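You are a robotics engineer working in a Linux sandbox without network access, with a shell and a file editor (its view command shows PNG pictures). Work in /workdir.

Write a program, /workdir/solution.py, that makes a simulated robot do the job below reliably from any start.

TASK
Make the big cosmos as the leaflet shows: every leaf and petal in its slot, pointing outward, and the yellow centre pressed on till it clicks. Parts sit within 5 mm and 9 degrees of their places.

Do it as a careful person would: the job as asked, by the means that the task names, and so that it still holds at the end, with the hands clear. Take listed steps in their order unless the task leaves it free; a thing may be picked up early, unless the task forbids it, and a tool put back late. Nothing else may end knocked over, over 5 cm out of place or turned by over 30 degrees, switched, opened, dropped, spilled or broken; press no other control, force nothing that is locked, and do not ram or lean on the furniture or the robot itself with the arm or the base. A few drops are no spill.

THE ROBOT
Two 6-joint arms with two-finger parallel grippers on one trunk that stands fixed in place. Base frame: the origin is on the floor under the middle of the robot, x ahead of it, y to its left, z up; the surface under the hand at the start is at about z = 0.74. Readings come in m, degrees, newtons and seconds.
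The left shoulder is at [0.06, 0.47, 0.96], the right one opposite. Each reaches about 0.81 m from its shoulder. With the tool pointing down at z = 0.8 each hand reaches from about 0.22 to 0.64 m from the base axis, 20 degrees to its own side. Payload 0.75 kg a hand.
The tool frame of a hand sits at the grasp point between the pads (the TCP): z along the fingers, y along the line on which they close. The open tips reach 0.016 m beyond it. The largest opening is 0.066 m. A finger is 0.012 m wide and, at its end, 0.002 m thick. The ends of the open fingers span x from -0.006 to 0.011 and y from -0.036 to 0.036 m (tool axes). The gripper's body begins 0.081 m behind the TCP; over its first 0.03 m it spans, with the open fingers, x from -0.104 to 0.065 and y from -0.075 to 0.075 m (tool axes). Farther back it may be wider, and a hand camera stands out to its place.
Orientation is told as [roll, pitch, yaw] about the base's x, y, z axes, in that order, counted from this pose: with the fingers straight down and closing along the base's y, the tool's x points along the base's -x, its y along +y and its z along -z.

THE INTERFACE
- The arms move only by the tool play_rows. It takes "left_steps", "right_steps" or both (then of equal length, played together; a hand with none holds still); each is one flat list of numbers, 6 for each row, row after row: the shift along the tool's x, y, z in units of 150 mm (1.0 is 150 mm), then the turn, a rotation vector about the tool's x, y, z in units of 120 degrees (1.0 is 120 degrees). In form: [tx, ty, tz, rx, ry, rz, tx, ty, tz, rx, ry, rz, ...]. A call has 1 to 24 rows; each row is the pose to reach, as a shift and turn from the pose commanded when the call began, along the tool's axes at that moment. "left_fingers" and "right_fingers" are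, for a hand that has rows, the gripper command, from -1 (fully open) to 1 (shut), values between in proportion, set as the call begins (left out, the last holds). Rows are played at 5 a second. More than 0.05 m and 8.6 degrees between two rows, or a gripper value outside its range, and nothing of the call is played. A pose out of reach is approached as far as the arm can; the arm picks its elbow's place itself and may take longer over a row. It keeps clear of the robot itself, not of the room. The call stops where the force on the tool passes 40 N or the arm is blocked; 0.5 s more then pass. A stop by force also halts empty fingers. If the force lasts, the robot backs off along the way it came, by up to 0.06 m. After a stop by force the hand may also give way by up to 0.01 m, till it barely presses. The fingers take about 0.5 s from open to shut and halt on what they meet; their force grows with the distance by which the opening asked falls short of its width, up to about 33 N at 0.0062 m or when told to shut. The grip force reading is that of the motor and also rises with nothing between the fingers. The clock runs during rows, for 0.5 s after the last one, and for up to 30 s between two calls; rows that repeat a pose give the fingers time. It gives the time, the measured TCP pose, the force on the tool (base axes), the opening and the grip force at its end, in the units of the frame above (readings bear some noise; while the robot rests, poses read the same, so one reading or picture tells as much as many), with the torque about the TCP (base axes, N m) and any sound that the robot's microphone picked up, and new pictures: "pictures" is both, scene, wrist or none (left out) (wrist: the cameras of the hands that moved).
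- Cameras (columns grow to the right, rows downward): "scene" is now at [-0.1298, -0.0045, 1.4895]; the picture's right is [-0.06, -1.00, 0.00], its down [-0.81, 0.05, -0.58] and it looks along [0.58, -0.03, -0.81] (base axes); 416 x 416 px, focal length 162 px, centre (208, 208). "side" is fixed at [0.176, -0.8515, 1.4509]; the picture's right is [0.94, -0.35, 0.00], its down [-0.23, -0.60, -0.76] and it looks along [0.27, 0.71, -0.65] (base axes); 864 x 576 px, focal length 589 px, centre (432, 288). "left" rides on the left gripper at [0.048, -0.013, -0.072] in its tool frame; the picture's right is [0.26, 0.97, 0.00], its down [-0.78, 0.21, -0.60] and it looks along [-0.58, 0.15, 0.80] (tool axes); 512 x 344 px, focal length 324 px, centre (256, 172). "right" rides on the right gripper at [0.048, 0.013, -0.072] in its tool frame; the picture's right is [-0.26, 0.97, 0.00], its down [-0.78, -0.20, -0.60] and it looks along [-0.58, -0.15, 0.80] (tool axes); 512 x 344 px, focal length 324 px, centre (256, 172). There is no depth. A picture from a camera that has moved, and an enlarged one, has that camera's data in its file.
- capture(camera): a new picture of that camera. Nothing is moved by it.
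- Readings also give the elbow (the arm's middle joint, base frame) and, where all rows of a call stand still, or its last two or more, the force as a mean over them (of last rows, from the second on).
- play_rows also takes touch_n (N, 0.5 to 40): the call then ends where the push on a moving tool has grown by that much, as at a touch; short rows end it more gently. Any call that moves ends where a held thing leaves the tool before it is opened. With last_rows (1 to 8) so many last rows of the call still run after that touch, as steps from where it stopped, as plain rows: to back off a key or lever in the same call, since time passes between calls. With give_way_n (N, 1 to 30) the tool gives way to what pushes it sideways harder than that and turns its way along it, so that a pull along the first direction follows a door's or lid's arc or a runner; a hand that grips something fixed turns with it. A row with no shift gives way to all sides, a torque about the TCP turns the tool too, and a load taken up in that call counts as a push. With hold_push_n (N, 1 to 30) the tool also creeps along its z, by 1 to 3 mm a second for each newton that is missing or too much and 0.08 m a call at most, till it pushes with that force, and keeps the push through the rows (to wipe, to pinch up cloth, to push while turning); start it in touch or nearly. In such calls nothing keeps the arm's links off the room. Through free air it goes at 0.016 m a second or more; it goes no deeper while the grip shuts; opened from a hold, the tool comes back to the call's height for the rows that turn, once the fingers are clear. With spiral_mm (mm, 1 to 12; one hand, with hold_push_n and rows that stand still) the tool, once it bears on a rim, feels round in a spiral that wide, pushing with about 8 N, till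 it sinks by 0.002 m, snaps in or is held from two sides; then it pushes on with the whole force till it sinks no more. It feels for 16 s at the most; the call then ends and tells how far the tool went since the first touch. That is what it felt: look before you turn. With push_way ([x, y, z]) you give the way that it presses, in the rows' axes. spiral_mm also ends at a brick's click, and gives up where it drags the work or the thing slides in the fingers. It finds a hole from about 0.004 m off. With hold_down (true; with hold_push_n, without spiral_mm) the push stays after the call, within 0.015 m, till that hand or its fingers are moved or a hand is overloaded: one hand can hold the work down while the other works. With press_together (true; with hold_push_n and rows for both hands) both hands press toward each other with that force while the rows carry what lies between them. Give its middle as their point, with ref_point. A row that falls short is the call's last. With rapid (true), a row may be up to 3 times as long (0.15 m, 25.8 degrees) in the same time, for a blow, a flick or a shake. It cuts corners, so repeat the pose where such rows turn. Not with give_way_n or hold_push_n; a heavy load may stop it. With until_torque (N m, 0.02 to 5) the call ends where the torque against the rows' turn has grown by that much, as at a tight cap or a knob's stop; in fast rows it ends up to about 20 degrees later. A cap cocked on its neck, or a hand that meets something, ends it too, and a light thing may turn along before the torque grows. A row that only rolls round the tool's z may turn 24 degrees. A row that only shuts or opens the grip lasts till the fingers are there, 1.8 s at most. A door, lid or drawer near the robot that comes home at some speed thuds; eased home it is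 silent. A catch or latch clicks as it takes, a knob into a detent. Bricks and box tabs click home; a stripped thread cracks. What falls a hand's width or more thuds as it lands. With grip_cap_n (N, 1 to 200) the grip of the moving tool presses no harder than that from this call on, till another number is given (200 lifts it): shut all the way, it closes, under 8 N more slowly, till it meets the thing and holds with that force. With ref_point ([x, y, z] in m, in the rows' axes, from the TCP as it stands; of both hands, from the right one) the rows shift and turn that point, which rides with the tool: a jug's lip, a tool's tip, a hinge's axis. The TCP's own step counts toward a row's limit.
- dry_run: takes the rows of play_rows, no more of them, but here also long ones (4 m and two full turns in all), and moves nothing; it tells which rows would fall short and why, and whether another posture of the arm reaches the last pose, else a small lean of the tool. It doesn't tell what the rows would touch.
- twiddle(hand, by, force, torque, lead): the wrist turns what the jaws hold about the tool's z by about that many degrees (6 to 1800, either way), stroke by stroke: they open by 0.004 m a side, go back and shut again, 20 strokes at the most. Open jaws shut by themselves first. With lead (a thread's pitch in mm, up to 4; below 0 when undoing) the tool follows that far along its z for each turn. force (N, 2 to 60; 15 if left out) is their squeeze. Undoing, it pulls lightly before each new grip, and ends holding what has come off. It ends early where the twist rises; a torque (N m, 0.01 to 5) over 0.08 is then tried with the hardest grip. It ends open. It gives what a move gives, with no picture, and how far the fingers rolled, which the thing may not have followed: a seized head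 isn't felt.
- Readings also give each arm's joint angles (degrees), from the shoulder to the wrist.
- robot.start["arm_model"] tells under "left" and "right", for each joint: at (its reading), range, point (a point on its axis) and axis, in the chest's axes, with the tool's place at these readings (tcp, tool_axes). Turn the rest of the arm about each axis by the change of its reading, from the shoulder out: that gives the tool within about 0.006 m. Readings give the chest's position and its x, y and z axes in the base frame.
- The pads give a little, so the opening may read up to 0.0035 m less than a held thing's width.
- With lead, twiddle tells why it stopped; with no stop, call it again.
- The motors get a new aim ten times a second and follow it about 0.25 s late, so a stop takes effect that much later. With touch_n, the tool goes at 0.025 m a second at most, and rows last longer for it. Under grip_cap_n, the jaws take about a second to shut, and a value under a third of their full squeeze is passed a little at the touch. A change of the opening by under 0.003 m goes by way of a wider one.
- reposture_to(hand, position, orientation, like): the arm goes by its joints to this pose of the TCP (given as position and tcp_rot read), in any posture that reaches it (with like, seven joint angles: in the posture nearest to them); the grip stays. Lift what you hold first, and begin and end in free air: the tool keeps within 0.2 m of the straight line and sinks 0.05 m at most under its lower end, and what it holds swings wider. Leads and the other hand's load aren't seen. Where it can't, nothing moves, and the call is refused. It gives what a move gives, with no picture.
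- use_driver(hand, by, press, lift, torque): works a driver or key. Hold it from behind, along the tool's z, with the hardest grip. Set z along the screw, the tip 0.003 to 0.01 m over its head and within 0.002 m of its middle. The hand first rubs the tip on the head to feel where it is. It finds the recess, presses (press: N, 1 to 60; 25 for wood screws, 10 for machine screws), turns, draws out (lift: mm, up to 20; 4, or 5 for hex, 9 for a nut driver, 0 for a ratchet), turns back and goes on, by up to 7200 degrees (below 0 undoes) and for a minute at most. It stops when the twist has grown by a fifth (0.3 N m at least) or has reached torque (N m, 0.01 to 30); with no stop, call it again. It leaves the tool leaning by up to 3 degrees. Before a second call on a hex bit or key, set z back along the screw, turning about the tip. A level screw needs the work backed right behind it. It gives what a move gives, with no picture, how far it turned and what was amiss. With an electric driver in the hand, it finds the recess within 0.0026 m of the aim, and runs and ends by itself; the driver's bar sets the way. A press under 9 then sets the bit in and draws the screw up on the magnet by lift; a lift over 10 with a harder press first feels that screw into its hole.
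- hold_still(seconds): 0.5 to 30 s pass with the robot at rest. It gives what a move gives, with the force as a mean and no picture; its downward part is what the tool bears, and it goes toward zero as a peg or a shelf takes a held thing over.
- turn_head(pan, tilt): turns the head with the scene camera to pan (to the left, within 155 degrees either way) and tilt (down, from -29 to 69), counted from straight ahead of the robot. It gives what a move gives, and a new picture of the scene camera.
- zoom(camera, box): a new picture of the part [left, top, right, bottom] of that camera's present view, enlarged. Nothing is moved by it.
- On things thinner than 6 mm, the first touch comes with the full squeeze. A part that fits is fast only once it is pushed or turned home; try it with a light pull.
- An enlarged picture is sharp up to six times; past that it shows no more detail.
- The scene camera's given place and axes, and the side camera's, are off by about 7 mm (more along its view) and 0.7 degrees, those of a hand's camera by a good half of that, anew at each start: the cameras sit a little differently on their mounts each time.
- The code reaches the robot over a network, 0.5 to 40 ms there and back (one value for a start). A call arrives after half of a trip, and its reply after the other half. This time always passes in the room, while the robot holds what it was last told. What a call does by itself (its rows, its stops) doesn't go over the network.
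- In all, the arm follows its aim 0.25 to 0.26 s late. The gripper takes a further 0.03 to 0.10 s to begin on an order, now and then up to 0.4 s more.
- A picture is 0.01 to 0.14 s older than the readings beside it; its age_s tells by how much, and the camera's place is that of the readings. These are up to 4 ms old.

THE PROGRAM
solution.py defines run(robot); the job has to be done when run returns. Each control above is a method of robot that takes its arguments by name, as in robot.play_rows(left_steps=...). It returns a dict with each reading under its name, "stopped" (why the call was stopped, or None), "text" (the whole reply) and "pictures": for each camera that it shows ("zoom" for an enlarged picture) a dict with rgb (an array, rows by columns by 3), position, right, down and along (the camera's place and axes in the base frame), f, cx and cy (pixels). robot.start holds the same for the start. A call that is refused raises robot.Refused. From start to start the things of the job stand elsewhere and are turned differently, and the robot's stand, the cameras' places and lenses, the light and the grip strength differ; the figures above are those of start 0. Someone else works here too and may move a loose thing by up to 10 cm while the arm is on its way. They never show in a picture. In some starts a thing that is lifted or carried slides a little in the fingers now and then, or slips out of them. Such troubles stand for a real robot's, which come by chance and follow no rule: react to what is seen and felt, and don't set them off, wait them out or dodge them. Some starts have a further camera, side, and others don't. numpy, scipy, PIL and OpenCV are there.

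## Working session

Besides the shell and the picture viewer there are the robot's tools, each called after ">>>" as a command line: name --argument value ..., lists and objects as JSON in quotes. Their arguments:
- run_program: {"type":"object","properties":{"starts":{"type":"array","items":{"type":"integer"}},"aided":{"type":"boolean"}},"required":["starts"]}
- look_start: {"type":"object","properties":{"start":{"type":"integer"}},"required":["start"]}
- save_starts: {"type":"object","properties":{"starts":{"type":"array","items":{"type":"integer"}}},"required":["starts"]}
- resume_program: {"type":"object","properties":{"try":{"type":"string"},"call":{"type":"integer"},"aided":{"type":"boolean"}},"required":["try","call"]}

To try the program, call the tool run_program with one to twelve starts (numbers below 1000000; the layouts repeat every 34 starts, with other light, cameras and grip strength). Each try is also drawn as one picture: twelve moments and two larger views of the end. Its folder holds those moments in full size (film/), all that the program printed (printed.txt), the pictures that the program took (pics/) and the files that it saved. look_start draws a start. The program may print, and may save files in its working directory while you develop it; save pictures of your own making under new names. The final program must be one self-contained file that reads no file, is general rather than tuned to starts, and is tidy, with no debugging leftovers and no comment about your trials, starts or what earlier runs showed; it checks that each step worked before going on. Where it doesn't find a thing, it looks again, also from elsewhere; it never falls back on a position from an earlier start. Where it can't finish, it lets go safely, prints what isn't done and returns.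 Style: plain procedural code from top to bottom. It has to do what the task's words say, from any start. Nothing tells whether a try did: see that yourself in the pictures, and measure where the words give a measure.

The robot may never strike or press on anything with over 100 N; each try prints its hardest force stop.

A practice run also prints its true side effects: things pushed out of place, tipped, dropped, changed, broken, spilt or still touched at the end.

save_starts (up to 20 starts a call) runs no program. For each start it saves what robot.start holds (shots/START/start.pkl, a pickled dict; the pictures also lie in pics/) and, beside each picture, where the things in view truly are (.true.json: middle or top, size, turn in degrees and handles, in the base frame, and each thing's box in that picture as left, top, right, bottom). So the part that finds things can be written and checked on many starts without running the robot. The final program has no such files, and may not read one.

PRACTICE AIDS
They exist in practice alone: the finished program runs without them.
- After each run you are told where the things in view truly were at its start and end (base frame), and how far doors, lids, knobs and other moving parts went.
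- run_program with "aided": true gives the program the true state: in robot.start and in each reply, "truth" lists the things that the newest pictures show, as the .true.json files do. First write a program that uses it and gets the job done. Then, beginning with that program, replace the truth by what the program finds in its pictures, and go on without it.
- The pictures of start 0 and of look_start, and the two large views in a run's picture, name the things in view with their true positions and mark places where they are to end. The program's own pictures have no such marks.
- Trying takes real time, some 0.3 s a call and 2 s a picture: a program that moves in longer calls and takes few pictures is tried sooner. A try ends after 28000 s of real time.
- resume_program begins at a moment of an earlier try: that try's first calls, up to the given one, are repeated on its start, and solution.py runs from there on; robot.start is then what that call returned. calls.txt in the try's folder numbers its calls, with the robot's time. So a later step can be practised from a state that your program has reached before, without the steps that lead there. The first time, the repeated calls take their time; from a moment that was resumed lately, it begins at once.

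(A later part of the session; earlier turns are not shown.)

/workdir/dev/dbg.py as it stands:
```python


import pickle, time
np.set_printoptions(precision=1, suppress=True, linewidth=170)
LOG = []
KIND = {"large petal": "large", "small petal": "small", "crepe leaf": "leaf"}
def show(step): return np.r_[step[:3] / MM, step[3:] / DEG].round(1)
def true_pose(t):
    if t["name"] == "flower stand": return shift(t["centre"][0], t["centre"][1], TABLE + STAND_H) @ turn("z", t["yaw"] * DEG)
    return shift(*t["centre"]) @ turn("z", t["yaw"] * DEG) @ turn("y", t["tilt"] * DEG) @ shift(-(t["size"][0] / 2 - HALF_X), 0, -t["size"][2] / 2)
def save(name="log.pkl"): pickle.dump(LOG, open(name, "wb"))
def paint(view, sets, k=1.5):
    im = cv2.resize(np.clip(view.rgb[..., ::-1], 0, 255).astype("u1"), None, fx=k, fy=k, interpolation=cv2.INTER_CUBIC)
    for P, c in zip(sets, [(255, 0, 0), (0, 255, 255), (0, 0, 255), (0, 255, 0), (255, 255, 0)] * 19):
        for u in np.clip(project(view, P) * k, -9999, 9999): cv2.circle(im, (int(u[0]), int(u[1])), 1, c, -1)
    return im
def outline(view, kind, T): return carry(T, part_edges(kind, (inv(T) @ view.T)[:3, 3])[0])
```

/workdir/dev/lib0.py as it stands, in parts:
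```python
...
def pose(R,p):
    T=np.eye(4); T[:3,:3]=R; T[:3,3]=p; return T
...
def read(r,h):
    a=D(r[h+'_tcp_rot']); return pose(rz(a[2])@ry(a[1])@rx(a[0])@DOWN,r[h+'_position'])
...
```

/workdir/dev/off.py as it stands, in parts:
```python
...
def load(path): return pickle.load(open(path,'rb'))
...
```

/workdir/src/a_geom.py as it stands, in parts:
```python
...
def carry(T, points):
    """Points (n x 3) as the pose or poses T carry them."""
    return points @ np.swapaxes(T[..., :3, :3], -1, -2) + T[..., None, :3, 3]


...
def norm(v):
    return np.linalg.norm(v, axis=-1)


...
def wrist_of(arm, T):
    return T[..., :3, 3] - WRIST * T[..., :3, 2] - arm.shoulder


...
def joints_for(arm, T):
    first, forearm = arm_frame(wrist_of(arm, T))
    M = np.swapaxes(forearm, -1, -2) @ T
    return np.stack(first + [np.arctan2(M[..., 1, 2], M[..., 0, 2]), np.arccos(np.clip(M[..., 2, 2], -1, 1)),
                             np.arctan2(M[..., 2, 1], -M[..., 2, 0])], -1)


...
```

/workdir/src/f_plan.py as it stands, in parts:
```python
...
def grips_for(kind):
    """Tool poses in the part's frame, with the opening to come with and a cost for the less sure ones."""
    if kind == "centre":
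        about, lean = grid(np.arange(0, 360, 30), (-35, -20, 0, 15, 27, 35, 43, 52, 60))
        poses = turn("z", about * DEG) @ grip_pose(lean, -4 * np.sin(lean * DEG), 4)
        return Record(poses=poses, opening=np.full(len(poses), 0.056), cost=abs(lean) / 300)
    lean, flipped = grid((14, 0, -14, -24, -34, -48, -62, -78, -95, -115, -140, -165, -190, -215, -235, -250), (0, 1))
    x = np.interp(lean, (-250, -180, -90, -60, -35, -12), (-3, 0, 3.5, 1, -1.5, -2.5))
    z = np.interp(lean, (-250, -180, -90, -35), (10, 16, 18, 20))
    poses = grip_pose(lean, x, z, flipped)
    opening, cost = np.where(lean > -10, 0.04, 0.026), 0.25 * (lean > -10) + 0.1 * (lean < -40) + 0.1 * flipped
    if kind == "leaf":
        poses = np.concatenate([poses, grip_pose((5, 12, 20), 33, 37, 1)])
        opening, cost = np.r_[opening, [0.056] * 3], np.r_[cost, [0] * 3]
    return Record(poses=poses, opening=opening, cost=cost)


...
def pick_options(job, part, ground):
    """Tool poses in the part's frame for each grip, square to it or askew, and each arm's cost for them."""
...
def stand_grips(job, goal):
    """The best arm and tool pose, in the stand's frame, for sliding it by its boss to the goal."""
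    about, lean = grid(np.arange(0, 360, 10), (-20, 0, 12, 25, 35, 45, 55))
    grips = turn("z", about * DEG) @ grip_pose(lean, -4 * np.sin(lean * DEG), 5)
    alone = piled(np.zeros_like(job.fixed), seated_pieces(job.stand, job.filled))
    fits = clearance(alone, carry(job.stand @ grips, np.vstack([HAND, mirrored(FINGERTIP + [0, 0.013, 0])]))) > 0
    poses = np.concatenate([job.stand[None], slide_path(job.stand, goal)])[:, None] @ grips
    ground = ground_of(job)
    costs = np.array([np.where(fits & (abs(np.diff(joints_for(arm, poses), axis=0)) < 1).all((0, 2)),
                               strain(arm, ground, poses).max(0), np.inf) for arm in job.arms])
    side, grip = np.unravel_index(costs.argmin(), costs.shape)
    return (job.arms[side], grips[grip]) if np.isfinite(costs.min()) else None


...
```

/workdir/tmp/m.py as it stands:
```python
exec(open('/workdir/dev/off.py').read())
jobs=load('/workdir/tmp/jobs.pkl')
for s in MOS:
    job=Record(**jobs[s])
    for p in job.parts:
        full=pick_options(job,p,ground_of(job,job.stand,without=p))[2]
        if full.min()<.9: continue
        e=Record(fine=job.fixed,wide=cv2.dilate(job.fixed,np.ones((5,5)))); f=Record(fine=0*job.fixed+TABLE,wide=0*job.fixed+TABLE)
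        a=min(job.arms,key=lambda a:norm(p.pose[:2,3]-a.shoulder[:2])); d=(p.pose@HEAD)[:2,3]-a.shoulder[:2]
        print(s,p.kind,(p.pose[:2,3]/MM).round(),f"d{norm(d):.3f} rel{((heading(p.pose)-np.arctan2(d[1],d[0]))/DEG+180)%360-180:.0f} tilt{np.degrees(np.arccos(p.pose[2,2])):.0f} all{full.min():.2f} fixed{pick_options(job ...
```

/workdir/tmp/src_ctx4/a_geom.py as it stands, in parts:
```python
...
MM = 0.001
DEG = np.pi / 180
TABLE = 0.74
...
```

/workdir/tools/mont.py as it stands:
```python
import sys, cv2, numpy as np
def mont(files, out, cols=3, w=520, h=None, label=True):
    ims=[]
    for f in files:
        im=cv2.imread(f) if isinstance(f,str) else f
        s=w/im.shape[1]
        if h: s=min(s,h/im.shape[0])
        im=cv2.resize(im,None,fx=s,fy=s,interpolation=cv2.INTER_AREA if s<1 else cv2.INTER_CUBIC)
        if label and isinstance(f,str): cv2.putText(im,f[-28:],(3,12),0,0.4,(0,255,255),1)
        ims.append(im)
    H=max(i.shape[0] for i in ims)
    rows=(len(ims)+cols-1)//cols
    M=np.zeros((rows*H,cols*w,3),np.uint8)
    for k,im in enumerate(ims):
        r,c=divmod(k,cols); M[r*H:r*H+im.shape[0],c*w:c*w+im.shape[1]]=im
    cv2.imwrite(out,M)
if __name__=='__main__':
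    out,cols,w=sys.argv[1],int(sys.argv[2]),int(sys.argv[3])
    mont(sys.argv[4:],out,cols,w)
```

```bash
cd /workdir; python - <<'E'
p='/workdir/src/f_plan.py'; s=open(p).read()
s=s.replace("(-35, -20, 0, 15, 27, 35, 43, 52, 60)","(30, 15, 0, -15, -27, -35, -43, -52)")
s=s.replace("(-20, 0, 12, 25, 35, 45, 55)","(30, 15, 0, -12, -25, -35, -45, -55)")
open(p,'w').write(s)
E
cat >> tmp/m.py <<'E'
job=Record(**jobs[6]); p=[p for p in job.parts if p.kind=='leaf' and p.pose[0,3]>.6][0]; a=job.arms[1]
G,o,c=pick_options(job,p,f); T=(p.pose@G).reshape(-1,4,4); L=norm(wrist_of(a,T)); h=carry(T,HAND)[...,2].min(1)-TABLE
for k in np.argsort(np.where(h>0,L,9))[:8]: print(divmod(k,35),round(L[k],3),round(h[k]/MM),joints_for(a,T[k])/DEG,T[k,2,2].round(2))
E
python tmp/m.py
```

```text
1 leaf [593.  46.] d0.684 rel-72 tilt18 allinf fixed0.30 flat0.30
6 leaf [675. -71.] d0.725 rel-116 tilt34 allinf fixedinf flatinf
16 large [676.  94.] d0.710 rel168 tilt25 all1.07 fixed1.07 flat0.94
18 centre [626. -67.] d0.694 rel-35 tilt0 allinf fixed0.56 flat0.56
(np.int64(41), np.int64(33)) 0.544 9 [ 30.1  61.   63.6 -49.4   1.7   8.3] -0.58
(np.int64(39), np.int64(34)) 0.545 3 [  25.7   61.9   63.2   93.1   13.3 -127.4] -0.55
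(np.int64(27), np.int64(33)) 0.55 9 [  25.3   62.2   61.    75.4   15.2 -127.7] -0.58
(np.int64(39), np.int64(33)) 0.555 17 [ 27.4  61.8  58.6  35.5  12.8 -69.1] -0.65
(np.int64(27), np.int64(32)) 0.555 17 [ 27.5  61.8  58.5  34.8  13.1 -86.3] -0.65
(np.int64(37), np.int64(34)) 0.555 7 [  23.7   63.4   58.5   74.    20.8 -101.2] -0.58
(np.int64(41), np.int64(32)) 0.555 17 [ 31.9  61.9  58.3 -33.7  13.1  -6.5] -0.65
(np.int64(41), np.int64(1)) 0.556 13 [ 33.3  63.5  57.8 -42.2   3.9   2.9] -0.56
```

```bash
cd /workdir; cat > tmp/m.py <<'E'
exec(open('/workdir/dev/off.py').read())
jobs=load('/workdir/tmp/jobs.pkl'); job=Record(**jobs[6]); f=Record(fine=0*job.fixed+TABLE,wide=0*job.fixed+TABLE)
p=[p for p in job.parts if p.kind=='leaf' and p.pose[0,3]>.6][0]; a=job.arms[1]
G,o,c=pick_options(job,p,f); T=(p.pose@G).reshape(-1,4,4); L=norm(wrist_of(a,T)); h=carry(T,HAND)[...,2].min(1)-TABLE
for k in np.flatnonzero((L<.606)&(np.arange(len(L))%35<32)&(h>0)): print([int(x) for x in divmod(k,35)],round(L[k],3),round(h[k]/MM),joints_for(a,T[k])/DEG,T[k,2,2].round(2),c[1].ravel()[k])
E
python tmp/m.py; grep -n "def ik" -A25 dev/lib0.py | head -5; python -c "
import pickle; s=pickle.load(open('/workdir/shots/0/start.pkl','rb')); print([j['range'] for j in s['arm_model']['left']['joints']] if 'joints' in s['arm_model']['left'] else s['arm_model']['left'])"
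```

```text
[6, 1] 0.601 13 [  22.    79.1   25.2   56.4   47.7 -118.5] -0.56 inf
[6, 2] 0.594 28 [25.7 72.2 34.3 37.3 38.4 76.8] -0.7 inf
[6, 3] 0.593 28 [  26.2   71.8   34.5   36.8   38.2 -102.4] -0.7 inf
[6, 4] 0.597 38 [ 30.3  72.   30.7   9.2  40.2 103.2] -0.79 inf
[6, 5] 0.599 39 [ 30.9  72.6  29.1   8.5  41.1 -75.7] -0.79 inf
[11, 1] 0.6 19 [ 23.4  76.6  27.5  48.7  45.  -96.2] -0.63 inf
[13, 1] 0.578 13 [  24.8   69.    46.3   64.8   30.2 -122.8] -0.56 inf
[13, 2] 0.58 28 [28.6 67.1 45.  28.1 26.1 93.4] -0.7 inf
[13, 3] 0.581 28 [ 29.2  67.1  44.2  26.7  26.5 -84.8] -0.7 inf
[13, 4] 0.595 38 [ 33.   71.1  32.6  -4.9  38.7 125.7] -0.79 inf
[13, 5] 0.598 39 [ 33.6  72.5  29.3  -5.3  40.6 -53.7] -0.79 inf
[20, 4] 0.606 38 [27.8 81.6 11.2 18.3 53.3 87.1] -0.79 inf
[20, 5] 0.606 39 [ 28.4  80.   14.1  18.2  51.9 -92.6] -0.79 inf
[23, 0] 0.593 1 [ 24.4  73.   34.5  45.6  39.6 100.9] -0.66 inf
[23, 1] 0.595 24 [ 24.8  73.5  32.6  44.1  40.3 -77.1] -0.66 inf
[25, 1] 0.578 19 [ 26.5  67.8  45.8  50.2  27.4 -91.6] -0.63 inf
[25, 2] 0.594 34 [ 29.6  70.8  33.8  14.2  37.8 123.7] -0.77 inf
[25, 3] 0.597 41 [ 30.   72.1  30.5  13.2  39.7 -54.9] -0.77 inf
[27, 1] 0.561 13 [  28.5   64.6   55.5   69.4   14.6 -119.3] -0.56 inf
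[27, 2] 0.574 28 [ 32.1  65.3  48.6   0.6  20.2 130.2] -0.7 inf
[27, 3] 0.577 28 [ 32.6  65.8  46.9  -0.5  21.4 -48.5] -0.7 inf
[27, 4] 0.601 38 [ 35.9  74.8  25.  -17.8  45.6 147.3] -0.79 inf
[27, 5] 0.606 39 [ 36.3  81.4  11.2 -16.3  52.6 -34.9] -0.79 inf
[35, 0] 0.585 4 [ 26.   69.4  41.5  42.7  32.5 120.2] -0.67 inf
[35, 1] 0.588 29 [ 26.2  70.2  38.9  40.7  33.7 -57.2] -0.67 inf
[36, 0] 0.598 1 [ 24.   75.2  29.9  44.8  43.6 127.1] -0.66 inf
[36, 1] 0.602 25 [ 24.1  77.2  24.8  42.6  45.7 -49.6] -0.66 inf
[37, 0] 0.573 1 [ 28.2  66.1  49.   39.1  22.1 116.2] -0.66 inf
[37, 1] 0.576 24 [ 28.5  66.4  47.2  36.6  23.1 -60.9] -0.66 inf
[37, 2] 0.603 39 [ 30.5  75.4  23.    8.   46.9 147.3] -0.81 inf
[39, 1] 0.566 19 [ 30.7  64.4  53.1  27.6  13.  -59. ] -0.63 inf
[39, 2] 0.591 34 [ 33.1  69.4  36.8  -5.3  34.8 153.7] -0.77 inf
[39, 3] 0.595 41 [ 33.4  71.   32.7  -5.3  37.3 -26.1] -0.77 inf
[41, 1] 0.556 13 [ 33.3  63.5  57.8 -42.2   3.9   2.9] -0.56 inf
[41, 2] 0.58 28 [ 36.1  67.1  44.9 -30.6  27.  171.9] -0.7 inf
[41, 3] 0.584 28 [ 36.5  68.2  42.  -29.3  28.8  -9.4] -0.7 inf
[48, 10] 0.606 40 [34.1 80.4 12.6 -9.2 52.6 85.4] -0.81 inf
[48, 11] 0.605 40 [ 34.8  79.   15.7  -9.9  51.1 -93.4] -0.81 inf
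21:def ik(h,T):
22-    w=T[:3,3]-.1998*T[:3,2]-SH[h]
23-    d=np.linalg.norm(w); c=(d*d-L1*L1-.09)/(2*L1*.3)
24-    if abs(c)>1: return None
25-    b=np.arccos(c); q1=np.arctan2(w[1],w[0])
{'at': [60.06, 11.94, 0.0, 73.02, 0.1, 95.86, 59.88], 'range': [[-175.0, 175.0], [-104.0, 70.0], [0.0, 0.0], [2.0, 178.0], [-175.0, 175.0], [-105.0, 126.0], [-175.0, 175.0]], 'point': [[0.06, 0.47, -0.048], [0.06, 0.47, 0.0], [0.06, 0.47, 0.0], [0.12, 0.3657, 0.2812], [0.2195, 0.1931, 0.2988], [0.2692, 0.1068, 0.3076], [0.2683, 0.108, 0.2028]], 'axis': [[0.0, 0.0, -1.0], [0.8666, 0.499, 0.0], [0.0, 0.0, 0.0], [0.8666, 0.499, 0.0], [-0.4971, 0.8632, -0.0879], [0.8667, 0.4989, -0.0018], [0.0087, -0.0114, 0.9999]], 'slides': [False, False, False, False, False, False, False], 'tcp': [0.2675, 0.1091, 0.1078], 'tool_axes': [[-1.0, 0.0026, 0.0079], [0.0027, 0.9999, 0.0114], [-0.0079, 0.0114, -0.9999]]}
```

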